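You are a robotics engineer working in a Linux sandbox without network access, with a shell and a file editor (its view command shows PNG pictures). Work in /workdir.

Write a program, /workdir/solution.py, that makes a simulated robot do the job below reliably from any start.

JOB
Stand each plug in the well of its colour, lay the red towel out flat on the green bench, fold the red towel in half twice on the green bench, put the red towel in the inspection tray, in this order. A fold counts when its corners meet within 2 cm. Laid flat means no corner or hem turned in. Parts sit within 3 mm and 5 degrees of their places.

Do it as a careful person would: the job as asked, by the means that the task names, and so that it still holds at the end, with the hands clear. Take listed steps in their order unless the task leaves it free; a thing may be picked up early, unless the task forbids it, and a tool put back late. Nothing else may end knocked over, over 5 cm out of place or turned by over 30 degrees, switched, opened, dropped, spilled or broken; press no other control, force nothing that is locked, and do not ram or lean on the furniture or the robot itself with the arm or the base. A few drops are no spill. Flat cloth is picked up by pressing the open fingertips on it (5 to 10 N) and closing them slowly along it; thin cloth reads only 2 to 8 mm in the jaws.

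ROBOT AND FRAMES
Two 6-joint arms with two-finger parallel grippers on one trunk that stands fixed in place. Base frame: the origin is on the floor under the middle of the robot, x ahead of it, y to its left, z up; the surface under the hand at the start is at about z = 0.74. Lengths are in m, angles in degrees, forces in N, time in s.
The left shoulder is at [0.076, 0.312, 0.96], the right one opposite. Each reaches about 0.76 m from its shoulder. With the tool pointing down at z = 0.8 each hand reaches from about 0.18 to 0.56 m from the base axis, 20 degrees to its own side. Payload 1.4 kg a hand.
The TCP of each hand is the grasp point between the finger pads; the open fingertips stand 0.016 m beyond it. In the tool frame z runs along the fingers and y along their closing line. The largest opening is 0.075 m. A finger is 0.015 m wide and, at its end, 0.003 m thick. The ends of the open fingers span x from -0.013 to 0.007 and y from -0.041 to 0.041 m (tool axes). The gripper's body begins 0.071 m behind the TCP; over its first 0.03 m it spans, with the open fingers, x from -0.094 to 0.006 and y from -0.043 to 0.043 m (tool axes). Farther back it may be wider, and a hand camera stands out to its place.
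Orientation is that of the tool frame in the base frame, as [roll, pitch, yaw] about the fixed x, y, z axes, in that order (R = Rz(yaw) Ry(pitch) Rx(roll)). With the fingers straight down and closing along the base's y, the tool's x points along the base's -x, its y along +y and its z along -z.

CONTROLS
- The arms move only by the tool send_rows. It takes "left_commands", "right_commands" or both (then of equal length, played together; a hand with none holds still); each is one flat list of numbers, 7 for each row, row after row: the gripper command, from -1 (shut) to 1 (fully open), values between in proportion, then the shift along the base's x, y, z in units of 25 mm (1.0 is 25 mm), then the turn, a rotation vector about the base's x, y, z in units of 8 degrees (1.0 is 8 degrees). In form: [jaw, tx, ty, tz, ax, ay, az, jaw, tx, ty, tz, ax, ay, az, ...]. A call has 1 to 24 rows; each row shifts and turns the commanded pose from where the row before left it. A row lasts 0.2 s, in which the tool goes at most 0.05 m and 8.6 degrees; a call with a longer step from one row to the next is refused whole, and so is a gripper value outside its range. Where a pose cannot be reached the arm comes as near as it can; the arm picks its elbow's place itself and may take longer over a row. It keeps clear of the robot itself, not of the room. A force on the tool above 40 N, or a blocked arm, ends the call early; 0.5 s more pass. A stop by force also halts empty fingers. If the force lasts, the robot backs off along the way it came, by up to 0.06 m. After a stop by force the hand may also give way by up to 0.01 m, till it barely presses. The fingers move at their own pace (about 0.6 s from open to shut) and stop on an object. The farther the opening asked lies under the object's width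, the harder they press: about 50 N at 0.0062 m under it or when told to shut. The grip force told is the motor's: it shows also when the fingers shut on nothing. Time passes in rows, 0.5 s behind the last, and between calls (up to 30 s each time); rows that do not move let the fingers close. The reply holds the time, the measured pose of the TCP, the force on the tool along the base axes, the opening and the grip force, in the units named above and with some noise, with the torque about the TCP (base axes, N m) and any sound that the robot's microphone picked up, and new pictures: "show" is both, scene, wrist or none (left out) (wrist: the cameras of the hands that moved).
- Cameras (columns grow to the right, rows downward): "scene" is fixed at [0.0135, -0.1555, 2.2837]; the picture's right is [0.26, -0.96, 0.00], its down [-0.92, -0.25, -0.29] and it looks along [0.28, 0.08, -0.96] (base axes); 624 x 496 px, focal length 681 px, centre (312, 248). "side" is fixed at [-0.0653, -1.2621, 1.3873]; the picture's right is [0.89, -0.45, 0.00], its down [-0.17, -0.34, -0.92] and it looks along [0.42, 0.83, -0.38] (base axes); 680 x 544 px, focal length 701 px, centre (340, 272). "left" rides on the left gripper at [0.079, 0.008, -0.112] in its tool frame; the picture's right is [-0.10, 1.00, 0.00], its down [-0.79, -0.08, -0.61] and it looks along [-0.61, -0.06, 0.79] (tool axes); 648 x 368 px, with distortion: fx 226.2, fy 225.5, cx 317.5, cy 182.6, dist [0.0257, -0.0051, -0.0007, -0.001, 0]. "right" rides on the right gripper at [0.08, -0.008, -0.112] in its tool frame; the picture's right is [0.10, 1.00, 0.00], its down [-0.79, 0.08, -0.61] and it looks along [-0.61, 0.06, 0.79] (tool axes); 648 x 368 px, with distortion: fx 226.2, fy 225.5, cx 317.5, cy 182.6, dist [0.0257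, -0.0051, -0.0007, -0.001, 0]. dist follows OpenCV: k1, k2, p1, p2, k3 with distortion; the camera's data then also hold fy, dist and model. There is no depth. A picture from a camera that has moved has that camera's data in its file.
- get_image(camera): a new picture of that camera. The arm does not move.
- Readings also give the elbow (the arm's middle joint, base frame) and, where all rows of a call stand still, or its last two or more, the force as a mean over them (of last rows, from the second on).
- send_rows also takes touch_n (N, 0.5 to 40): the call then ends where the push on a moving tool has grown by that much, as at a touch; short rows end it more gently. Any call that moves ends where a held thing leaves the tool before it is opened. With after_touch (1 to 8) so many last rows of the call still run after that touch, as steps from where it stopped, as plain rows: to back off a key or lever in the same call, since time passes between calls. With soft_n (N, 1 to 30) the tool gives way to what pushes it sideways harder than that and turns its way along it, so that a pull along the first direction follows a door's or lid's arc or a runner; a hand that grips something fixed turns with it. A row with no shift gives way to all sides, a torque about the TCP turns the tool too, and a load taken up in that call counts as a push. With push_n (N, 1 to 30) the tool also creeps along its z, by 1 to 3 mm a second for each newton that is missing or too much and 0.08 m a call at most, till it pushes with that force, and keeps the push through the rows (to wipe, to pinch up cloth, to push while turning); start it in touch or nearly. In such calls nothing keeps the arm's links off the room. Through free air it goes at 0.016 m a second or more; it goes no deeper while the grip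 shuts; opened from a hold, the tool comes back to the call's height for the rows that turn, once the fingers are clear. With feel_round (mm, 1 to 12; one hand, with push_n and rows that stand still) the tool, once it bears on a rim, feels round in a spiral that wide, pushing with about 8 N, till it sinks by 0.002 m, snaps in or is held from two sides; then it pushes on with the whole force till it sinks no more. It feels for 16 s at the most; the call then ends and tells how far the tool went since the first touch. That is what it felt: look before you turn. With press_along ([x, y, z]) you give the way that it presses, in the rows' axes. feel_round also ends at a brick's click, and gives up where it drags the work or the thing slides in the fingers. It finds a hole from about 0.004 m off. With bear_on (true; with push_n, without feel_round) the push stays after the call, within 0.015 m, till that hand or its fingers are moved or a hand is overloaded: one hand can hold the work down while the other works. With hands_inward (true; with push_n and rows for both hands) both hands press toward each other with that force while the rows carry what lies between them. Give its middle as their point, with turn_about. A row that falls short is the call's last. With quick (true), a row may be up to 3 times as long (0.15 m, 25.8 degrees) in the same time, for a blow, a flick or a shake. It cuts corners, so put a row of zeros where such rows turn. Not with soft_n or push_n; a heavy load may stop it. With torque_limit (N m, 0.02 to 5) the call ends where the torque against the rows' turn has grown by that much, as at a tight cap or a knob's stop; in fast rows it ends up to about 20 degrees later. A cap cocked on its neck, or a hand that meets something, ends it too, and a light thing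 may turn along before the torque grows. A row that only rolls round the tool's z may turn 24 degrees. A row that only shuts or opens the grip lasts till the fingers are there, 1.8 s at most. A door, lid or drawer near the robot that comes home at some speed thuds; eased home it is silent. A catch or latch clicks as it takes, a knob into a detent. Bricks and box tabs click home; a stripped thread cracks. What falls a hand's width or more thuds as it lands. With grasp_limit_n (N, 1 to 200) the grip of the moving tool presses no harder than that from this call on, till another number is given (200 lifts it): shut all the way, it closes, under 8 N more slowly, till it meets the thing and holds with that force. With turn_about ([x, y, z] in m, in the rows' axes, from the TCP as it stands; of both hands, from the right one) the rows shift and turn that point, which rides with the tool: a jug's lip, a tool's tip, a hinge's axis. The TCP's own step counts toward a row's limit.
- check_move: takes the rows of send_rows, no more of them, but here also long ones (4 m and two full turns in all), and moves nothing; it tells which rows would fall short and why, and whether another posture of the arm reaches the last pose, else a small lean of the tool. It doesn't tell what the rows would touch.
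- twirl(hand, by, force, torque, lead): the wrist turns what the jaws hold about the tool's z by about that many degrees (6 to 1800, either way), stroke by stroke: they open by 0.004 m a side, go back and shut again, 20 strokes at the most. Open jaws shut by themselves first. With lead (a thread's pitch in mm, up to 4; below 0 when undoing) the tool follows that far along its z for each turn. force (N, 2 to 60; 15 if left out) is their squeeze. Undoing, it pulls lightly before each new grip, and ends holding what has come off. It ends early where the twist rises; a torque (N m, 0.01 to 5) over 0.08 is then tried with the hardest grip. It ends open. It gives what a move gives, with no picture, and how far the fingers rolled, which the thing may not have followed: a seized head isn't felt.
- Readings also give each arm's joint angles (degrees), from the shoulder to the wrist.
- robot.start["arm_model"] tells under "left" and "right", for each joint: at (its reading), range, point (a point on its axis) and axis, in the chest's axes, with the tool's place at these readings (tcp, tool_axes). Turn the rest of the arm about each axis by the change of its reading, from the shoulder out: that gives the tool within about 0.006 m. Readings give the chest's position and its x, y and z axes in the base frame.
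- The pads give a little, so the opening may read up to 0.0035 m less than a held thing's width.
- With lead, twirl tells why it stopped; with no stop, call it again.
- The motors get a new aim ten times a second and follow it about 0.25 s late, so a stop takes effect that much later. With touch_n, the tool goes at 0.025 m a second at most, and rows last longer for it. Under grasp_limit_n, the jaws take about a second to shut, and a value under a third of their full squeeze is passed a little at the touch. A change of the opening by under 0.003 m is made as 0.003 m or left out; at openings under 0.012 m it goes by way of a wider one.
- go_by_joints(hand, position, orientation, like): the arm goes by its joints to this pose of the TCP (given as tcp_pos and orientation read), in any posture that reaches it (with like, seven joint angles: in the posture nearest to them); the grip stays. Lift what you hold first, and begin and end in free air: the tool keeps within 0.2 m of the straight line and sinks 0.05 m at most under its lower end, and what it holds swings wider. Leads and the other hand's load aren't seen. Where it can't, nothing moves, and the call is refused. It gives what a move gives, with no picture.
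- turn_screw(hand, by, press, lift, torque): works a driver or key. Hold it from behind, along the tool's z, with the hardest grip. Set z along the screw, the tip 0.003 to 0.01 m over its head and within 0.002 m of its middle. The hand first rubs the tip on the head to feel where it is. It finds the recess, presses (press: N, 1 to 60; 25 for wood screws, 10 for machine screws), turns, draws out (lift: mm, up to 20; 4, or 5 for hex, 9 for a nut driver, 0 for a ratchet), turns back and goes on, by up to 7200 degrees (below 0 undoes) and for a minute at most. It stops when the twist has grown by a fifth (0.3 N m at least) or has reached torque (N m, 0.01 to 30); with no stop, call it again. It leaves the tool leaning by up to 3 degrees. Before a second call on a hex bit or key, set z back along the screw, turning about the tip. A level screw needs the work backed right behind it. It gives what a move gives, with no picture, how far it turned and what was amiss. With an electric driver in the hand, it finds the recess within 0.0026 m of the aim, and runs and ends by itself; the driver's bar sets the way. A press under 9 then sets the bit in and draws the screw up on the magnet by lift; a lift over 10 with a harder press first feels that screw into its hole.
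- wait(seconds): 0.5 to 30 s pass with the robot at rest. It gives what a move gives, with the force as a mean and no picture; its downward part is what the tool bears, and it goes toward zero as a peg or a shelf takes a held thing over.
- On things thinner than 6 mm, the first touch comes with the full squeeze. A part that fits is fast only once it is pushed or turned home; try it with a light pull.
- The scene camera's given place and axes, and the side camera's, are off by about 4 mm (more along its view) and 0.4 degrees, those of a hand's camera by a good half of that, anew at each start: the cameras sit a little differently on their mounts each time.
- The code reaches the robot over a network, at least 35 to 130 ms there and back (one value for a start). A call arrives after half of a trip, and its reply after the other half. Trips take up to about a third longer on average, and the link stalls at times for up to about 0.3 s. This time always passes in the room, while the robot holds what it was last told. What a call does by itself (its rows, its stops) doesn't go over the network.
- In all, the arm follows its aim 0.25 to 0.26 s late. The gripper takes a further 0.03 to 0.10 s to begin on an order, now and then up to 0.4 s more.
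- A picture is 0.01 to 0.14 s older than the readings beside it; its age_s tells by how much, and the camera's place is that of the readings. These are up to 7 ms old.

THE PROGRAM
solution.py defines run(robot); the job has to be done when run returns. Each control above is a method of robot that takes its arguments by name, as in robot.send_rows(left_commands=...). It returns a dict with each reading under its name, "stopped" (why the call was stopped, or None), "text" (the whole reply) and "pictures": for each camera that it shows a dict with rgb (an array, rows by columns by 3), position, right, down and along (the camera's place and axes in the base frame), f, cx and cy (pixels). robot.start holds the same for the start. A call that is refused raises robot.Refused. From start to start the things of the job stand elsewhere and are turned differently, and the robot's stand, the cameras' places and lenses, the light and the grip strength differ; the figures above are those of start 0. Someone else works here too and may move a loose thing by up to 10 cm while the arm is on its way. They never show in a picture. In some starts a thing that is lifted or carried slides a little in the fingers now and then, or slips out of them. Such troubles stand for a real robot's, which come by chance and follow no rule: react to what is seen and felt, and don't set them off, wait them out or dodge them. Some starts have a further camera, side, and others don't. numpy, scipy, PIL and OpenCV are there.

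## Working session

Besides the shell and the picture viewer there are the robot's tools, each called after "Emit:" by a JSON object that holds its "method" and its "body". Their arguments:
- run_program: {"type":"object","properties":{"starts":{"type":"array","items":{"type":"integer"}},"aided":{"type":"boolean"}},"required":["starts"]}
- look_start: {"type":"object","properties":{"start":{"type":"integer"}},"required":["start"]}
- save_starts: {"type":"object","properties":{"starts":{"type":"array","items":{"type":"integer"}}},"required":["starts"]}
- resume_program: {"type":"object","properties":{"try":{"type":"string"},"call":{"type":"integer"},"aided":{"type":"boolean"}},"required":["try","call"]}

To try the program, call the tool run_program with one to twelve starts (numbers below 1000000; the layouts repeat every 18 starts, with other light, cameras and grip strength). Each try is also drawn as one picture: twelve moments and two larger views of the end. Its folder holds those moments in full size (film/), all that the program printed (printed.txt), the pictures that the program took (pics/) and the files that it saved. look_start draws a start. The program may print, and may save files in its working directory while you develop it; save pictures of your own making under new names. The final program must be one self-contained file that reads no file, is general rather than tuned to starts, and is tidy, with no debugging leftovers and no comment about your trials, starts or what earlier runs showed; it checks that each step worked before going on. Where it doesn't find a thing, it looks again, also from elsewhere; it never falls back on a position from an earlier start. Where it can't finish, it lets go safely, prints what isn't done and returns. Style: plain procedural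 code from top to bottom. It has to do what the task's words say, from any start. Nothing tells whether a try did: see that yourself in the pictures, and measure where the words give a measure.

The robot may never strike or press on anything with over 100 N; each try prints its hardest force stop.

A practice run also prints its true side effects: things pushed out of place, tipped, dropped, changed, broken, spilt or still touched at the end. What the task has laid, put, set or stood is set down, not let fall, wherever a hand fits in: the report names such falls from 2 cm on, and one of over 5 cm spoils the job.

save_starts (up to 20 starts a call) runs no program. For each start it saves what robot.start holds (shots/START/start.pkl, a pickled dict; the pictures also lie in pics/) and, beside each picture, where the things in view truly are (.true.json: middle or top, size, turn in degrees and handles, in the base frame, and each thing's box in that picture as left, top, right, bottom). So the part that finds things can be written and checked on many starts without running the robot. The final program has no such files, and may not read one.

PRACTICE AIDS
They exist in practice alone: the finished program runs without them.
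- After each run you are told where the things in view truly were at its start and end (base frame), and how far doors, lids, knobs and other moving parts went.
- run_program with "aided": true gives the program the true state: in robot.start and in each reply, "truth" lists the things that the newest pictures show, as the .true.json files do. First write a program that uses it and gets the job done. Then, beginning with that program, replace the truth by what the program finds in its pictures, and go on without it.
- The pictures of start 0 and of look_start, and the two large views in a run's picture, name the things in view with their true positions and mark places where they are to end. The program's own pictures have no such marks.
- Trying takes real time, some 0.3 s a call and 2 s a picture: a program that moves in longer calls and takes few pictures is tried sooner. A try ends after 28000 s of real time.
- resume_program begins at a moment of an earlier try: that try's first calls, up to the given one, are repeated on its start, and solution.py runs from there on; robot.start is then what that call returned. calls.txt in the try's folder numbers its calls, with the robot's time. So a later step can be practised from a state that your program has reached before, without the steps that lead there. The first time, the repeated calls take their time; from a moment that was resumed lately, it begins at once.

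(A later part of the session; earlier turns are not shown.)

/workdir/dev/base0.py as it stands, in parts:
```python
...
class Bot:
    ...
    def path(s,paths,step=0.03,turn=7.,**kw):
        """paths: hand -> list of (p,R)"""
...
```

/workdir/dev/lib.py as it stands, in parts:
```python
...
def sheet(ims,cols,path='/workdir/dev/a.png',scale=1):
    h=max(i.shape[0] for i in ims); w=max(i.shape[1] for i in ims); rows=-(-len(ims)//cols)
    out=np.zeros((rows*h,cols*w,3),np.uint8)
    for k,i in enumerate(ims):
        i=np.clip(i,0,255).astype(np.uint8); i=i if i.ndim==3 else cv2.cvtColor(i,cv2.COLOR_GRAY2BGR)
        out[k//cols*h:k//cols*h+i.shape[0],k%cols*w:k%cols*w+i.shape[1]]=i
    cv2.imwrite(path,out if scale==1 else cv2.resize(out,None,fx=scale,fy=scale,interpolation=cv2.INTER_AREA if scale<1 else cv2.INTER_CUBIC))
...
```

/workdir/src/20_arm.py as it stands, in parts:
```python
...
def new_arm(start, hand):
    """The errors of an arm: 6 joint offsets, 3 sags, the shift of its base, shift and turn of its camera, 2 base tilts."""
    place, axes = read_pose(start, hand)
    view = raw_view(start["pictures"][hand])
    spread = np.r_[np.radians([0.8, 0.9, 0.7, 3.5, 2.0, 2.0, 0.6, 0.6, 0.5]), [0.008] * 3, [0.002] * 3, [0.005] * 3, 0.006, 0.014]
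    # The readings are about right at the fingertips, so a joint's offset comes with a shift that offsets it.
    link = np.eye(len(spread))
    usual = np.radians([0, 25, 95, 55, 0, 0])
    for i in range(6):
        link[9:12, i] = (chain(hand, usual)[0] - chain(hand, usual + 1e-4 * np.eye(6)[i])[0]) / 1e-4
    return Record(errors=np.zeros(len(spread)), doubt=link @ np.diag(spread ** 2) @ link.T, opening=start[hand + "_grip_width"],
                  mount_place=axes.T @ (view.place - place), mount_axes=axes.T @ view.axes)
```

```bash
cd /workdir; cat src/60_plugs.py src/62_plug_moves.py; cat dev/devtools.py dev/lib.py dev/exp_p1.py dev/exp_t1.py
```

```text
# ---------------------------------------------------------------- choosing how to hold a plug

def gripper_points(opening):
    """Points all over the fingers, the gripper's body and the camera, in the tool frame."""
    points = []
    for z in np.linspace(TIP, -0.064, 15):
        back, thick = np.interp(z, [-0.064, TIP], [-0.094, -0.010]), np.interp(z, [-0.064, TIP], [0.027, 0.003])
        points += [[x, side * (opening / 2 + y), z] for x in np.linspace(back, 0.006, 2 + int(-back / 0.006))
                   for y in (0, thick) for side in (-1, 1)]
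    points += [[x, y, z] for x in np.linspace(-0.094, 0.006, 9) for y in np.linspace(-0.048, 0.048, 9) for z in (-0.066, -0.10)]
    points += [[x, y, z] for x, z in ((0.066, -0.122), (0.080, -0.111), (0.094, -0.100), (0.102, -0.110), (0.110, -0.121))
               for y in (-0.024, -0.008, 0.008, 0.024)]
    return np.array(points)


def height_chart(job, margin, without=None):
    """Heights of the hard things on the map, each made wider by a margin."""
    points = map_points()
    local = (points - at_height(job.rack, 0.0)) @ rotation(EZ * job.rack[2])
    from_floor = np.abs(local[..., :2] - [TRAY_AHEAD, 0]).max(-1)
    chart = np.where(from_floor < TRAY_HALF - margin, TRAY_FLOOR, (from_floor < TRAY_HALF + 0.008 + margin) * RACK_TOP)
    chart[np.all(np.abs(local[..., :2]) < RACK_HALF + 0.008 + margin, -1)] = RACK_TOP
    for colour, plug in job.plugs.items():
        if colour != without:
            for along, radius in ((FOOT_TOP, FOOT_RADIUS[colour]), (GRIP_HEIGHT, 0.008), (PLUG_TOP, 0.008)):
                middle = plug.foot + (along - 0.008 * plug.lying) * plug.up
                cell = np.round((middle[:2] + MAP_HALF) / CELL).astype(int)
                near = np.s_[max(cell[0] - 20, 0):cell[0] + 20, max(cell[1] - 20, 0):cell[1] + 20]
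                covered = length(points[near][..., :2] - middle[:2]) < radius + margin
                chart[near] = np.maximum(chart[near], covered * (middle[2] + radius * plug.lying))
    return chart.astype(np.float32)


def surroundings(job, without):
    """Height charts of what the gripper must not touch, and of what it had better not."""
    towel = np.minimum(2.5 * CELL * ndimage.distance_transform_edt(job.towel_map) + 0.015, 0.07) * job.towel_map
    return Record(hard=height_chart(job, 0.003, without), points=gripper_points(PLUG_OPENING),
                  soft=np.maximum(height_chart(job, 0.012, without), towel).astype(np.float32))


def pose_cost(job, around, hand, place, axes):
    """How awkward it is to come straight down to this pose; infinite if it cannot be done."""
    low, high = (motor_joints(job, hand, place + rise * EZ, axes) for rise in (0.0, CARRY_RISE))
    spare = min(slack(low), slack(high))
    if spare < 2:
        return np.inf
    gap = min(room(job, hand, low, PLUG_OPENING), room(job, hand, high, PLUG_OPENING))
    points = place + around.points @ axes.T
    if gap < 0.004 or np.min(points[:, 2] - map_value(around.hard, points)) < 0.001:
        return np.inf
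    brushed = np.maximum(map_value(around.soft, points) - points[:, 2], 0)
    return (3 * ramp(spare, 15, 2) + 3 * ramp(gap, 0.03, 0.004) + 12 * np.sqrt(brushed.sum())
            + abs(low[4]) + 0.3 * abs(low[5]))


def grip_place(foot, up, axes):
    """Where the TCP goes to hold a plug by its handle, a little way onto the pads."""
    across = unit(np.cross(axes[:, 1], up))
    return foot + GRIP_HEIGHT * up + 0.002 * across * np.sign(across @ axes[:, 0])


def upright_holds(job, around, foot, choices, yaws=range(0, 360, 15)):
    """For each choice of hand and lean, the best way to hold a plug that stands here."""
    holds = {}
    for hand, lean in choices:
        for yaw in yaws:
            axes = tool_axes(np.radians(yaw), np.radians(lean))
            cost = pose_cost(job, around, hand, grip_place(foot, EZ, axes), axes) + (lean / 30) ** 2
            if cost < (holds[hand, lean].cost if (hand, lean) in holds else np.inf):
                holds[hand, lean] = Record(cost=cost, hand=hand, axes=axes, foot=foot)
    return holds


def free_spots(job, around):
    """Places on the bench with room for a plug and the fingers, those near the wells first."""
    points = map_points()
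    taken = (around.soft > 0) | np.any(np.abs(points[..., :2]) > BENCH_HALF - 0.02, -1) | (leaflet_distance(job, points) < 0.05)
    spots = points[::20, ::20][ndimage.distance_transform_edt(~taken)[::20, ::20] * CELL > 0.035]
    return spots[np.argsort(length(spots[:, :2] - job.rack[:2] - [0.10, 0.15]))]


def plan_plug(job, colour):
    """How to take this plug and where to stand it: in its well if one hold will do for both, else on the bench
    where another hold can take it on. None if there is no way."""
    around, plug = surroundings(job, colour), job.plugs[colour]
    choices = list(itertools.product(HANDS, (0, 12, 24, 36, 46, 54, 60, -15, -30, -42)))
    takes = upright_holds(job, around, plug.foot, choices)
    seats = upright_holds(job, around, well_place(job.rack, colour) + WELL_FLOOR * EZ, choices)
    plans = [Record(cost=takes[way].cost + seats[way].cost, take=takes[way], put=seats[way], last=True)
             for way in takes if way in seats]
    if takes and seats and min([plan.cost for plan in plans] + [np.inf]) > RELAY_COST + min(t.cost for t in takes.values()) + 2:
        best_takes, best_seats = (sorted(holds, key=lambda way: holds[way].cost)[:3] for holds in (takes, seats))
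        for spot in free_spots(job, around)[:60:2]:
            there = upright_holds(job, around, spot, set(best_takes + best_seats), range(0, 360, 30))
            onward = min([there[way].cost + seats[way].cost for way in best_seats if way in there] + [np.inf])
            plans += [Record(cost=takes[way].cost + there[way].cost + onward + RELAY_COST, take=takes[way],
                             put=there[way], last=False) for way in best_takes if way in there and onward < np.inf]
    return min(plans, key=lambda plan: plan.cost, default=None)


# ---------------------------------------------------------------- standing the plugs in their wells

def loose_colours(job):
    return [colour for colour in COLOURS if colour not in job.seated]


def note_plugs(job, view, colours=None):
    """Keep the best sighting of each loose plug; a close and clear one counts most."""
    found = plugs_in(job, view, colours or loose_colours(job))
    for colour, fit in found.items():
        fit.worth = (fit.score - 0.45) / np.sqrt(length(fit.foot - view.place))
        known = job.plugs.get(colour)
        if fit.score > 0.55 and (known is None or fit.worth > 0.7 * known.worth):
            job.plugs[colour] = fit
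    return found


def look_at_bench(job):
    """A picture from above with both arms out of the way; it renews what is known of the rack and the towel."""
    points = map_points()[::20, ::20].reshape(-1, 3)
    for hand in HANDS:
        park(job, hand, points[np.all(np.abs(points[:, :2]) < BENCH_HALF, 1)])
    view = scene_view(job)
    rack = find_rack(view)
    if rack is not None and length(well_place(rack, "white") - well_place(job.rack, "white")) > 0.002:
        job.rack = rack
    red = blobs(grown(shrunk(top_view(view, view.red, 0.015) > 0.5, 2), 2))
    job.towel_map = red[0] if red else np.zeros(map_points().shape[:2], bool)
    return view


def viewpoints(job, target):
    """Poses from which a hand's camera sees a place from above, from ever other sides."""
    for yaw, lean in ((0, 10), (70, 15), (-70, 15), (0, 45), (130, 10), (-130, 10)):
        for hand in sorted(HANDS, key=lambda hand: length(arm_base(job, hand) - target)):
            axes = tool_axes(heading(target - arm_base(job, hand)) + np.radians(yaw), np.radians(lean))
            q = motor_joints(job, hand, at_height(target, 0.0) - 0.17 * axes[:, 2] + 0.03 * EZ, axes)
            if slack(q) > 2 and room(job, hand, q) > 0.02:
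                yield hand, q
                break


def search_plugs(job):
    """Look for the plugs whose places are not known: from above, then with the hand cameras, round the towel first."""
    missing = lambda: [colour for colour in loose_colours(job) if colour not in job.plugs]
    note_plugs(job, look_at_bench(job))
    targets = [[x, y, 0.0] for y in (0.3, 0.0, -0.3) for x in (-0.2, 0.05)]
    if job.towel_map.any():
        targets.insert(0, at_height(map_place(np.argwhere(job.towel_map).mean(0)), 0.0))
    for looks in itertools.islice(itertools.zip_longest(*[viewpoints(job, np.array(t)) for t in targets]), 3):
        for hand, q in filter(None, looks):
            if not missing():
                return
            swing(job, hand, q, rest=1)
            note_plugs(job, hand_view(job, hand))


def drift(job, hand, view):
    """How far the tool, as its camera finds it, is from where the arm's model has it."""
    return view.tool[0] - pose(job, hand)[0]


def settle(job, hand, place, axes):
    """Take out the last millimetres that friction leaves."""
    for _ in range(3):
        if length(pose(job, hand)[0] - place) < 0.0008:
            break
        move(job, {hand: [(place, axes)]}, rest=1)


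def holds_plug(job, hand):
    return 0.009 < job.reply[hand + "_grip_width"] < 0.020


def take_plug(job, colour, hold):
    """Look at the plug closely, grip its handle and lift it. Returns its foot in the tool frame, or None."""
    hand, axes = hold.hand, hold.axes
    job.arms[hand].opening = PLUG_OPENING
    travel(job, hand, grip_place(hold.foot, EZ, axes) + 0.055 * EZ, axes, rest=1)
    view = hand_view(job, hand)
    del job.plugs[colour]
    fit = note_plugs(job, view).get(colour)
    check_plug(job, colour, fit)  #DEV
    if colour not in job.plugs or length(fit.foot - hold.foot) > 0.010:
        return None
    foot = fit.foot - drift(job, hand, view)
    place = grip_place(foot, EZ, axes)
    move(job, {hand: [(place + 0.032 * EZ, axes)]}, speed=0.08, rest=1)
    settle(job, hand, place + 0.032 * EZ, axes)
    if move(job, {hand: [(place, axes)]}, speed=0.04, rest=1, touch_n=TOUCH):
        settle(job, hand, place, axes)
        set_jaws(job, hand, 0.0, rows=2)
    place, held = pose(job, hand)
    state(job, hand, "gripped")  #DEV
    del job.plugs[colour]
    if not holds_plug(job, hand):
        set_jaws(job, hand, PLUG_OPENING)
        shift(job, hand, 0.06 * EZ)
        return None
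    shift(job, hand, CARRY_RISE * EZ, speed=0.10)
    return held.T @ (foot - place) * [1, 0, 1]


def put_plug(job, colour, hold, grip, last):
    """Carry the plug to its well, or to a free place, and stand it there. True if it went right down."""
    hand, axes = hold.hand, hold.axes
    above = hold.foot - axes @ grip + (RACK_TOP - WELL_FLOOR + 0.008) * EZ
    travel(job, hand, above, axes, height=CARRY_RISE + GRIP_HEIGHT - TIP - 0.005, rest=1)
    settle(job, hand, above, axes)
    view = hand_view(job, hand)
    check_held(job, hand, colour, view, grip)  #DEV
    if not holds_plug(job, hand):
        return False
    place = hold.foot - view.tool[1] @ grip - drift(job, hand, view)
    settle(job, hand, at_height(place, above[2]), axes)
    move(job, {hand: [(place - 0.001 * EZ, axes)]}, speed=0.025, rest=1, touch_n=TOUCH)
    state(job, hand, "down", pose(job, hand)[0] - place)  #DEV
    if last and pose(job, hand)[0][2] - place[2] > 0.004:
        rows = {hand: [[jaw(job, hand), 0, 0, 0, 0, 0, 0]] * 3}
        send(job, rows, push_n=10, feel_round=5, press_along=[0, 0, -1])
        state(job, hand, "felt", pose(job, hand)[0] - place, job.reply["text"][-200:])  #DEV
    down = pose(job, hand)[0][2] - place[2] < 0.004
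    set_jaws(job, hand, PLUG_OPENING, rows=2)
    shift(job, hand, 0.055 * EZ, speed=0.08, rest=1)
    return down


def plug_is_at(job, hand, colour, foot):
    """Look whether the plug stands at this place, and note where it is."""
    view = hand_view(job, hand)
    shade = handle_shades(view)[colour]
    fit = fit_plug(view, shade, colour, foot, 0.012)
    check_plug(job, colour, fit, foot)  #DEV
    if fit.score > 0.4 and length(fit.foot - foot) < 0.004:
        job.plugs[colour] = Record(**vars(fit), worth=0.0)
    return colour in job.plugs


def seat_plugs(job):
    for _ in range(20):
        if any(colour not in job.plugs for colour in loose_colours(job)):
            search_plugs(job)
        plans = {colour: plan_plug(job, colour) for colour in loose_colours(job) if colour in job.plugs}
        plans = {colour: plan for colour, plan in plans.items() if plan is not None}
        if not plans:
            break
        colour = min(plans, key=lambda colour: plans[colour].take.cost)
        plan = plans[colour]
        note("PLAN", colour, plan.take.hand, plan.cost, plan.take.foot, plan.put.foot, np.degrees(np.arcsin(-plan.take.axes[2, 0])))  #DEV
        grip = take_plug(job, colour, plan.take)
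        if grip is not None and put_plug(job, colour, plan.put, grip, plan.last):
            if plug_is_at(job, plan.put.hand, colour, plan.put.foot) and plan.last:
                job.seated.add(colour)
    if loose_colours(job):
        raise Trouble("not in their wells: the %s plugs" % ", ".join(loose_colours(job)))


import pickle, os, sys, time
DEV = Record(n=0, notes=None, truth=None, truth0=None, calls=0, t0=time.time())
def note(*a):
    if DEV.notes is None:
        DEV.notes = open('notes.txt', 'w') if os.path.exists('calls.txt') or '/runs/' in os.getcwd() else sys.stdout
    with np.printoptions(precision=3, suppress=True, linewidth=200):
        print('[%d]' % DEV.calls, *[round(float(x), 4) if isinstance(x, (float, np.floating)) else x for x in a], file=DEV.notes, flush=True)
def dev_view(job, name, view, picture):
    if '/runs/' not in os.getcwd(): return
    DEV.n += 1
    os.makedirs('v', exist_ok=True)
    d = {k: v for k, v in vars(view).items() if k not in ('rgb', 'soft', 'light', 'bench', 'wood', 'red', 'hidden')}
    d['png'] = cv2.imencode('.png', np.asarray(picture['rgb'])[..., ::-1])[1]
    d['hid'] = cv2.imencode('.png', (view.hidden > 0.5).astype(np.uint8))[1]; d.pop('gripper', None); d.update(rack=job.rack, leaflet=job.leaflet and vars(job.leaflet), truth0=DEV.truth0)
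    d.update(truth=DEV.truth, origin=job.origin, frame=job.frame, calls=DEV.calls, name=name)
    pickle.dump(d, open('v/%03d_%s.pkl' % (DEV.n, name), 'wb'))
    view.tag = DEV.n
class Spy:
    def __init__(s, robot):
        s._r = robot; s.start = robot.start; s.Refused = robot.Refused; DEV.truth = DEV.truth0 = robot.start.get('truth')
    def __getattr__(s, name):
        f = getattr(s._r, name)
        def g(**kw):
            DEV.calls += 1
            r = f(**kw)
            if r.get('pictures'): DEV.truth = r.get('truth')
            if r.get('stopped') and 'touch' not in r['stopped']: note('STOP', r['stopped'][:110])
            for k in r:
                if 'sound' in k or 'heard' in k: note('SOUND', k, r[k])
            return r
        return g
def true_thing(job, name):
    found = [t for t in DEV.truth or [] if t['name'] == name]
    return found[-1] if found else None
def true_frame(truth, frame):
    b = [t for t in truth if t['name'] == 'green bench' and 'top' in t][0]
    yaw = heading(frame[:, 0]); y = np.radians(b['yaw']); y += np.round((yaw - y) / (np.pi / 2)) * np.pi / 2
    return np.array(b['top']), rotation(EZ * y)
def to_bench(job, p):
    o, f = true_frame(DEV.truth0, job.frame) if DEV.truth0 else (job.origin, job.frame)
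    return (np.asarray(p, float) - o) @ f
def checkpoint(job, name):
    note('CHECKPOINT', name, 'call', DEV.calls, 'clock', job.reply.get('clock'))
    pickle.dump(({k: v for k, v in vars(job).items() if k not in ('robot', 'reply')}, DEV.calls), open('state_%s.pkl' % name, 'wb'))
def restore(robot, path):
    d, DEV.calls = pickle.load(open(path, 'rb'))
    job = Record(robot=robot, **d)
    job.reply = robot.wait(seconds=0.5)
    return job
def state(job, h, tag='', *more):
    r = job.reply; note(tag, h, pose(job, h)[0], 'F', r[h + '_force'], 'w', r[h + '_grip_width'], r[h + '_grip_force'], (r['stopped'] or '')[:16], *more)
def true_plug(job, colour):
    t = true_thing(job, colour + ' setting plug')
    return t and (to_bench(job, t['centre']), t['tilt'])
def check_plug(job, colour, fit, foot=None):
    t = true_plug(job, colour)
    note('  plug', colour, fit and round(float(fit.score), 2), fit and t and (fit.foot + 0.028 * fit.up - t[0]) * 1000, t, '' if foot is None else (fit.foot - foot) * 1000)
def check_held(job, hand, colour, view, grip):
    t = true_plug(job, colour)
    note('  held', colour, 'w', job.reply[hand + '_grip_width'], t and ((view.tool[0] + view.tool[1] @ grip + 0.028 * EZ - t[0]) * 1000, t[1]), 'drift', drift(job, hand, view) * 1000)
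import glob, os
_src=''.join(open(f).read() for f in sorted(glob.glob('/workdir/src/*.py')))+open('/workdir/dev/devtools.py').read()
open('/workdir/dev/_all.py','w').write(_src)
from _all import *
import _all, json
np.set_printoptions(suppress=True,linewidth=200,precision=3)
def load_view(path):
    d=pickle.load(open(path,'rb')); v=Record(**d); v.raw=cv2.imdecode(v.png,1); v.rgb=v.raw[...,::-1].astype(np.float32); add_colours(v); v.hidden=cv2.imdecode(v.hid,0).astype(np.float32) if 'hid' in d else np.zeros_like(v.light); v.job=Record(rack=d.get('rack'),leaflet=d.get('leaflet') and Record(**d['leaflet']),frame=v.frame,origin=v.origin); return v
def sheet(ims,cols,path='/workdir/dev/a.png',scale=1):
    h=max(i.shape[0] for i in ims); w=max(i.shape[1] for i in ims); rows=-(-len(ims)//cols)
    out=np.zeros((rows*h,cols*w,3),np.uint8)
    for k,i in enumerate(ims):
        i=np.clip(i,0,255).astype(np.uint8); i=i if i.ndim==3 else cv2.cvtColor(i,cv2.COLOR_GRAY2BGR)
        out[k//cols*h:k//cols*h+i.shape[0],k%cols*w:k%cols*w+i.shape[1]]=i
    cv2.imwrite(path,out if scale==1 else cv2.resize(out,None,fx=scale,fy=scale,interpolation=cv2.INTER_AREA if scale<1 else cv2.INTER_CUBIC))
def dots(im,uv,col=(255,0,255),r=1):
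    for u in np.reshape(uv,(-1,2)):
        if np.all(np.abs(u)<5000): cv2.circle(im,(int(round(u[0])),int(round(u[1]))),r,col,-1)
class FakeRobot:
    def __init__(s,pics): s.pics=pics
    def get_image(s,camera): return {'pictures':s.pics}
def run(robot):
    job=new_job(Spy(robot))
    survey(job)
    for h in HANDS:
        calibrate(job,h)
    checkpoint(job,'cal')
    try:
        seat_plugs(job)
    except Trouble as e:
        print('TROUBLE',e)
    look_at_bench(job)
    checkpoint(job,'plugs')
def towel_truth(job):
    t=true_thing(job,'red towel'); C=to_bench(job,t['own_corners'])
    note('towel',C.ravel(),'open',t['lies_open'],'top',t['top_z']); return C,to_bench(job,t['centre'])
def st(job,h,tag=''):
    r=job.reply; note(tag,h,pose(job,h)[0],'F',r[h+'_force'],'w',r[h+'_grip_width'],r[h+'_grip_force'],r['stopped'])
def shots(job):
    scene_view(job); job.robot.get_image(camera='side'); return towel_truth(job)
def run(robot):
    job=new_job(Spy(robot))
    survey(job)
    for h in HANDS:
        calibrate(job,h); park(job,h,away=True)
    checkpoint(job,'cal')
    C,mid=shots(job)
    h='right'
    R=tool_axes(heading(mid-arm_base(job,h))*0.5,np.radians(15),heading(mid-arm_base(job,h)))
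    set_jaws(job,h,0.05)
    travel(job,h,at_height(mid,0.10),R); hand_view(job,h)
    move(job,{h:[(at_height(mid,0.03),R)]},speed=0.08); st(job,h,'down')
    set_jaws(job,h,0,rows=3); st(job,h,'shut')
    top=np.array([-0.2,0.0,0.36]); R2=tool_axes(heading(top-arm_base(job,h)),np.radians(50))
    note(reach(job,h,top,R2))
    move(job,{h:[(at_height(mid,0.2),R),(top,R2)]},rest=5); st(job,h,'up'); shots(job); hand_view(job,h)
    move(job,{h:[(top+[0,0,0.08],R2)]},rest=5); st(job,h,'up'); shots(job)
    move(job,{h:[(top-[0,0,0.08],R2),(np.array([-0.2,-0.1,0.1]),R)]},rest=2); shots(job)
    set_jaws(job,h,0.05); park(job,h,away=True); shots(job)
```

View /workdir/start0/pics/000_scene.png

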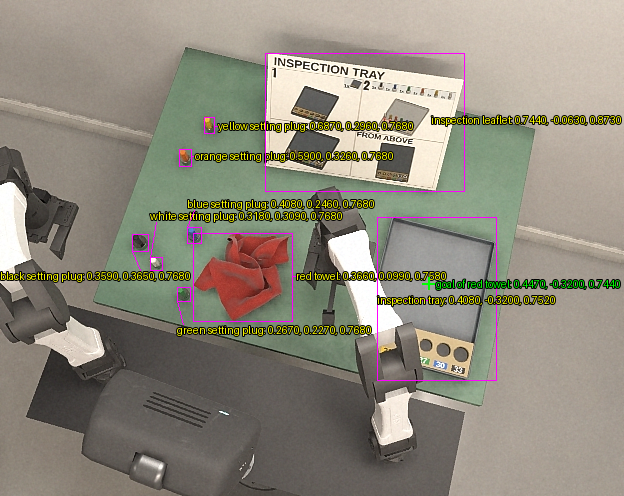

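View /workdir/start0/pics/000_side.png

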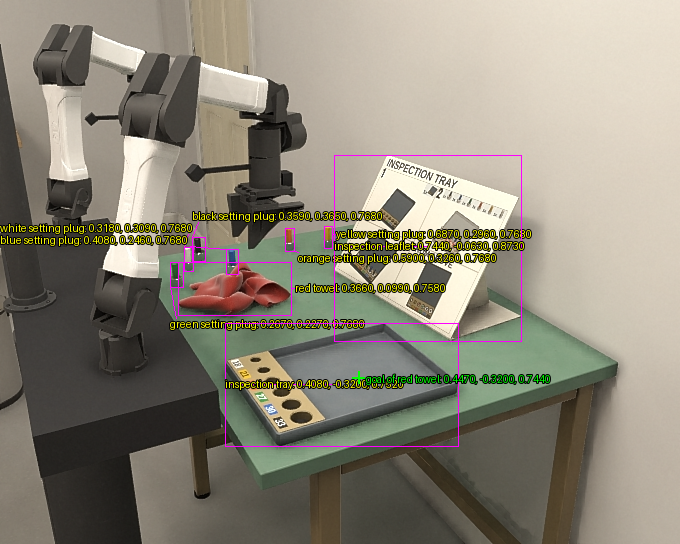

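```bash
cd /workdir; cat dev/fit8.py | head -60; python3 - <<'E'
import json
t=json.load(open('shots/0/pics/000_scene.true.json')) if __import__('os').path.exists('shots/0/pics/000_scene.true.json') else None
import glob
print(glob.glob('shots/0/*')+glob.glob('shots/0/*/*'))
for x in (t if isinstance(t,list) else t.get('things',[])):
    if 'towel' in x['name'] or 'tray' in x['name']: print(str(x)[:1200])
E
```

```text
from lib import *
OUT=pickle.load(open('obs.pkl','rb')); E=[]
for (run,hand),(arm,o,f,obs) in OUT.items():
    st=pickle.load(open('../shots/%s/start.pkl'%run[9:],'rb')); A=new_arm(st,hand)
    job=Record(origin=o,frame=f,arms={hand:A}); W=np.linalg.cholesky(np.linalg.inv(A.doubt)).T
    def res1(e,ob):
        p,a=camera_pose(job,hand,ob['q'],e); v=Record(**{**ob,'place':p,'axes':a}); return np.sum((project(v,ob['X'])-ob['px'])*ob['nr'],1)*ob['wt']/0.5
    def fit(ob_): return least_squares(lambda e:np.concatenate([0.4*res1(e,ob) for ob in ob_]+[W@e]),np.zeros(20),loss='soft_l1',x_scale=0.01,max_nfev=15)
    r=fit(obs); e=r.x; E.append(e); e3=fit(obs[:3]).x
    D=np.array([camera_pose(job,hand,ob['q'],e)[0]-camera_pose(job,hand,ob['q'],e3)[0] for ob in obs[3:]])*1000
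    print(run[4:],hand[0],'rms %.2f'%(0.5/0.4*np.sqrt(np.mean(r.fun[:-20]**2))),np.degrees(e[:9]).round(1),(e[9:15]*1000).round(0),np.degrees(e[18:]).round(1),'3view err',D.mean(0).round(1),np.abs(D).max(0).round(1),flush=True)
E=np.array(E); print(np.degrees(E.mean(0)).round(2),(E.mean(0)*1000)[9:15]); print(np.degrees(E.std(0)).round(2),(E.std(0)*1000)[9:15])
['shots/0/start.pkl', 'shots/0/pics', 'shots/0/pics/000_scene.png', 'shots/0/pics/000_left.json', 'shots/0/pics/000_left.png', 'shots/0/pics/000_side.true.json', 'shots/0/pics/000_scene.json', 'shots/0/pics/000_scene.true.json', 'shots/0/pics/000_right.true.json', 'shots/0/pics/000_right.png', 'shots/0/pics/000_left.true.json', 'shots/0/pics/000_side.json', 'shots/0/pics/000_right.json', 'shots/0/pics/000_side.png']
{'name': 'red towel', 'centre': [0.366, 0.099, 0.758], 'corners': [[0.237, 0.097, 0.751], [0.464, 0.021, 0.759], [0.439, 0.15, 0.758], [0.295, 0.215, 0.741]], 'top_z': 0.804, 'own_corners': [[0.391, 0.105, 0.741], [0.464, 0.021, 0.759], [0.309, 0.124, 0.751], [0.295, 0.215, 0.741]], 'lies_open': 0.23, 'box': [193, 233, 292, 321]}
{'name': 'inspection tray', 'top': [0.447, -0.32, 0.744], 'size': [0.236, 0.238], 'yaw': -90.0}
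{'name': 'inspection tray', 'centre': [0.408, -0.32, 0.752], 'size': [0.25, 0.33, 0.024], 'yaw': -90.0, 'tilt': 0, 'foot_top_z': [0.74, 0.764], 'box': [377, 217, 496, 380]}
```

```bash
cd /workdir/dev; time python3 fit8.py 2>&1 | tail -18 | head -c 4000
```

```text
start0 l rms 0.30 [-0.7  0.8  0.4  1.2 -1.7  0.4  0.2  0.2  0. ] [ 7.  0.  1. -1. -2. -0.] [-0.3 -1.1] 3view err [-0.6 -0.2 -1. ] [2.3 1.6 1.9]
start0 r rms 0.22 [-0.   0.1 -0.5  3.6  0.1 -1.7  0.4  1.   0.1] [15.  2. -4.  1. -2.  1.] [ 0.2 -1. ] 3view err [ 0.8 -0.4 -1.6] [1.4 0.9 2.4]
start5 l rms 0.30 [ 0.   0.3  0.4 -1.3 -1.2  0.1  0.5  1.2  0.3] [ 0. -5.  1.  1.  1. -4.] [ 0.  -1.2] 3view err [ 0.2 -0.2 -0.5] [2.6 2.2 1.6]
start5 r rms 0.24 [ 0.7  0.2 -0.8  2.8  1.5  3.2  0.4  0.1  0.7] [  9.  -3. -11.   1.  -0.  -1.] [ 0.1 -0.8] 3view err [-0.6  0.1 -2.8] [1.1 0.6 4. ]
start10 l rms 0.29 [ 0.3  0.1 -0.6  2.   0.7 -3.6  0.5  0.3  1.6] [ 6.  5. -7. -2. -2. -0.] [-0.  -1.2] 3view err [ 1.2 -0.1 -1.3] [5.6 1.6 3.9]
start10 r rms 0.27 [ 0.1 -0.1  0.3 -0.8  1.   2.3  0.7  0.4  0.2] [  1.   1.  -7.  -1.   2. -10.] [-0.2 -0.6] 3view err [ 1.8  0.  -2.1] [2.7 0.4 5.3]
start12 l rms 0.51 [ 0.4  0.2  0.1 -1.3  1.7  1.9  0.3  0.6  1.1] [-0. -1.  1.  0.  1. -3.] [ 0.2 -0.8] 3view err [-1.7  0.4 -1.6] [6.3 6.1 3.7]
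start12 r rms 0.34 [ 0.2 -0.2  0.2 -0.9  1.3  0.7  0.3 -0.3  0.3] [-4.  1. -5. -4. -1. -2.] [ 0.1 -0.3] 3view err [ 1.1 -0.4 -0.3] [2.5 2.  2.2]
start14 l rms 0.51 [ 0.4  0.8  0.1  0.1  1.2 -0.8  0.2  1.   0.8] [ 5.  2.  1. -1.  3. -1.] [ 0.3 -1.1] 3view err [-1.2  0.8 -2.7] [4.2 5.  8.3]
start14 r rms 0.30 [-0.2  0.3 -0.   1.9 -0.7  1.7  0.1  0.7  0.8] [ 9. -1. -6.  1.  1. -4.] [ 0. -1.] 3view err [-0.7 -0.1 -0. ] [3.2 1.7 0.7]
start16 l rms 0.48 [ 0.1  0.7 -1.1  3.9 -0.7  0.3  0.   2.   0.4] [19. -3. -3.  1.  0. -4.] [-0.2 -0.6] 3view err [-1.3 -1.2 -0.7] [3.7 3.6 2.9]
start16 r rms 0.40 [-0.5 -0.2 -0.2  0.4 -1.5 -1.4  0.4  0.2 -0.2] [ 1. -1. -5. -2.  2.  2.] [ 0.1 -0.6] 3view err [-0.  -1.3 -1. ] [2.2 3.7 7.7]
[ 0.06  0.25 -0.12  0.97  0.13  0.26  0.33  0.61  0.5   0.33 -0.01 -0.21 -0.03  0.02 -0.13 -0.   -0.03 -0.01  0.02 -0.85] [ 5.681 -0.146 -3.718 -0.456  0.329 -2.305]
[0.37 0.35 0.47 1.79 1.18 1.83 0.17 0.6  0.48 0.36 0.15 0.22 0.09 0.09 0.17 0.16 0.11 0.05 0.16 0.26] [6.32  2.61  3.856 1.613 1.605 2.964]
real	0m7.028s
user	0m13.155s
sys	0m0.048s
```

```bash
cd /workdir/runs; for r in 006_*; do echo == $r; grep -n -B3 -A3 "left the tool" $r/notes.txt | grep -v " view " | cut -c1-190 | head -24; done | head -c 9000; cat 006_start10/printed.txt | head -c 600; ls 006_start10 | head -20
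```

```text
== 006_start0
== 006_start10
55-[98]   plug black 0.75 [ 1.165  1.451 -0.   ] (array([-0.289, -0.078,  0.028]), 0) 
56-[107] gripped right [-0.288 -0.077  0.046] F [0.1, 0.9, -0.5] w 0.0148 58.8 
57:[108] STOP stopped in row 5 (right hand): the held thing left the tool; the commanded pose is now the measured one
59-[112]   held black w 0.0 (array([ -17.353, -278.02 ,   46.585]), 90) drift [0.584 0.326 0.047]
== 006_start12
== 006_start14
66-[105]   plug white 0.92 [-3.205  1.838 -0.   ] (array([0.025, 0.28 , 0.028]), 0) 
67-[114] gripped left [0.019 0.28  0.044] F [-3.9, -0.7, 0.5] w 0.0129 59.0 
68:[115] STOP stopped in row 5 (left hand): the held thing left the tool; the commanded pose is now the measured one
70-[120]   held white w 0.0 (array([-276.698, -472.713,   31.75 ]), 0) drift [-0.282  0.225 -1.513]
--
270-[554]   plug orange 0.87 [-4.862 -0.931 -0.   ] (array([0.2  , 0.277, 0.028]), 0) 
271-[561] gripped left [0.194 0.278 0.046] F [-0.6, 0.4, -0.3] w 0.0132 58.7 
272:[562] STOP stopped in row 5 (left hand): the held thing left the tool; the commanded pose is now the measured one
274-[570]   held orange w 0.0 (array([-503.702, -560.524,   51.428]), 96) drift [ 0.003 -0.01   0.004]
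== 006_start16
26-[27]   plug green 0.97 [-1.165  2.039 -0.   ] (array([-0.106,  0.327,  0.028]), 0) 
27-[34] gripped left [-0.109  0.332  0.046] F [2.7, -0.8, 2.7] w 0.0133 58.1 
28:[37] STOP stopped in row 11 (left hand): the held thing left the tool; the commanded pose is now the measured one
30-[41]   held green w 0.0 (array([-38.223, -27.74 ,  26.03 ]), 0) drift [ 0.35  -0.067 -0.018]
31-[44] PLAN green right 0.0448 [-0.249  0.03   0.   ] [-0.254 -0.306  0.008] -0.0
== 006_start5
TROUBLE not in their wells: the white, yellow, orange, green, black plugs
calls.txt
film
film.png
notes.txt
pics
printed.txt
solution.py
state_cal.pkl
state_plugs.pkl
v
```

```bash
cd /workdir/dev; python3 - <<'E'
import cv2,numpy as np
a=cv2.imread('../shots/15/pics/000_scene.png'); b=cv2.imread('../shots/12/pics/000_scene.png')
import os
c=cv2.imread('../shots/15/pics/000_side.png') if os.path.exists('../shots/15/pics/000_side.png') else cv2.imread('../shots/15/pics/000_right.png')
from lib import sheet
sheet([a,c,b],3)
E
cat t15.py | head -40
```

```text
from lib import *
import time
for st in [int(a) for a in sys.argv[1:]] or range(18):
    d=pickle.load(open(f'../shots/{st}/start.pkl','rb')); tr=json.load(open(f'../shots/{st}/pics/000_scene.true.json'))['things']
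    job=new_job(Record(start=d)); job.robot=FakeRobot(d['pictures']); find_bench(job); v=scene_view(job); job.leaflet=find_leaflet(v); job.rack=np.array([-0.261,-0.29,0])
    o,f=true_frame(tr,job.frame); job.towel_map=blobs(top_view(v,v.red,0.02)>0.5)[0]
    job.plugs={c:Record(foot=at_height((np.array([t for t in tr if t['name'].startswith(c+' set')][0]['centre'])-o)@f,0),up=EZ,lying=False) for c in COLOURS}
    out=[]; t0=time.time()
    for c in COLOURS:
        p=plan_plug(job,c)
        desc=lambda h:'%s%d/%d'%(h.hand[0],round(np.degrees(heading(h.axes[:,1]))-90+180)%360-180,round(np.degrees(np.arcsin(-h.axes[2,0]))))
        out.append(c[:3]+' NONE' if p is None else '%s %.0f %s>%s%s'%(c[:3],p.cost,desc(p.take),desc(p.put),'' if p.last else '@%.2f,%.2f'%tuple(p.put.foot[:2])))
    print(st,' | '.join(out),round(time.time()-t0))
```

View /workdir/dev/a.png

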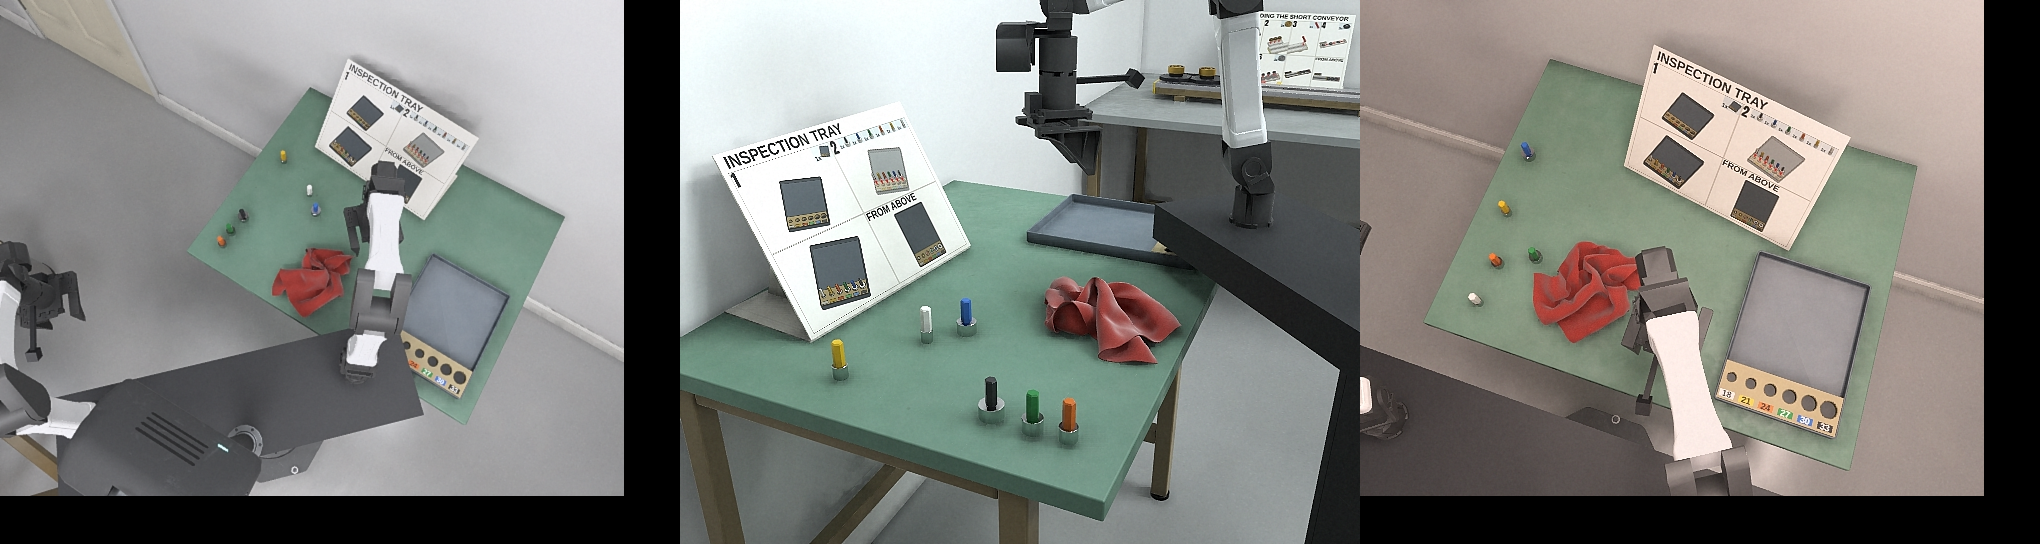

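```bash
cd /workdir; cat dev/t13.py; cat dev/t17.py; python3 - <<'E'
import re
p='src/20_arm.py'; s=open(p).read()
old=s[s.index('    spread = np.r_[np.radians([0.8, 0.9'):s.index('    # The readings are about')]
new='''    usual_errors = np.r_[np.radians([0, 0.25, -0.1, 0, 0, 0, 0.33, 0.6, 0.5]), 0.002, 0, -0.0037, 0, 0, -0.002, 0, 0, 0, 0, -0.015]
    spread = np.r_[np.radians([0.7, 0.7, 0.7, 3.2, 2.0, 2.0, 0.3, 0.6, 0.5]), [0.006] * 3, [0.002] * 3, [0.005] * 3, 0.004, 0.006]
'''
s=s.replace(old,new).replace('errors=np.zeros(len(spread)), doubt','errors=usual_errors, doubt')
open(p,'w').write(s)
E
```

```text
from lib import *
import time
S=pickle.load(open('set.pkl','rb')); t0=time.time(); E={'s':[],'w':[]}
for d,rack,leaf,T,name in S:
    v=Record(**d); v.raw=cv2.imdecode(v.png,1); v.rgb=v.raw[...,::-1].astype(np.float32); add_colours(v); v.hidden=cv2.imdecode(v.hid,0).astype(np.float32)
    job=Record(rack=rack,leaflet=leaf and Record(**leaf))
    F=plugs_in(job,v,COLOURS); out=[]
    for c in COLOURS:
        u=project(v,at_height(T[c],0.05)); vis=in_picture(v,u,8) and sample(v.hidden,u)<0.5 and (T[c]-v.place)@v.axes[:,2]>0.02
        if c in F:
            e=length(F[c].foot-T[c])
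            if e<0.015: E[name[0]].append((e*1000,F[c].score,length(T[c]-v.place),COLOURS.index(c)))
            else: out.append('%s WRONG %.2f vis%d'%(c,F[c].score,vis))
        elif vis: out.append('%s miss d%.2f'%(c,length(T[c]-v.place)))
    if out: print(name,out)
for k in E:
    e=np.array(E[k]); print(k,len(e),np.percentile(e[:,0],[50,90,100]),[np.percentile(e[e[:,3]==i,1],[0,50]) for i in range(6)])
e=np.array(E['w']); print('near',np.percentile(e[e[:,2]<0.28,0],[50,90,100]))
print((time.time()-t0)/len(S))
from lib import *
def plug_tile(v,c,S=5,W=44,fit=None):
    o,f=true_frame(v.truth0,v.frame); th=[t for t in v.truth if t['name'].startswith(c+' set')]
    if not th: return np.zeros((2*W*S,2*W*S,3))
    th=th[0]; b=(np.array(th['centre'])-o)@f-0.028*EZ; u=project(v,b+0.035*EZ)
    x0,y0=int(u[0])-W,int(u[1])-W
    cut=lambda I:cv2.resize(cv2.copyMakeBorder(I,90,90,90,90,cv2.BORDER_CONSTANT)[y0+90:y0+90+2*W,x0+90:x0+90+2*W],None,fx=S,fy=S,interpolation=cv2.INTER_CUBIC)
    im=cut(v.raw); g=lambda P:(project(v,P)-[x0,y0]+0.5)*S-0.5
    ring=np.array([direction(a) for a in np.arange(24)*np.pi/12]); sh=handle_shades(v)[c]
    fit=fit_plug(v,sh,c,b,0.012)
    dots(im,g(b+ring*0.0075+0.056*EZ),(0,0,255)); dots(im,g(fit.foot+ring*0.0075+0.056*EZ),(0,255,255))
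    cv2.putText(im,'%.2f %s'%(fit.score,np.round((fit.foot-b)[:2]*1000,1)),(2,14),0,0.5,(255,0,255),1)
    return np.vstack([im,cv2.cvtColor(np.clip(cut(sh*(1-0.7*v.hidden))*255,0,255).astype(np.uint8),cv2.COLOR_GRAY2BGR)])
if __name__=='__main__':
    ims=[]
    for a in sys.argv[1:]:
        r,n,c=a.split(':'); ims.append(plug_tile(load_view(glob.glob(f'../runs/{r}/v/{int(n):03d}_*')[0]),c,S=3.5,W=46))
    sheet(ims,4)
```

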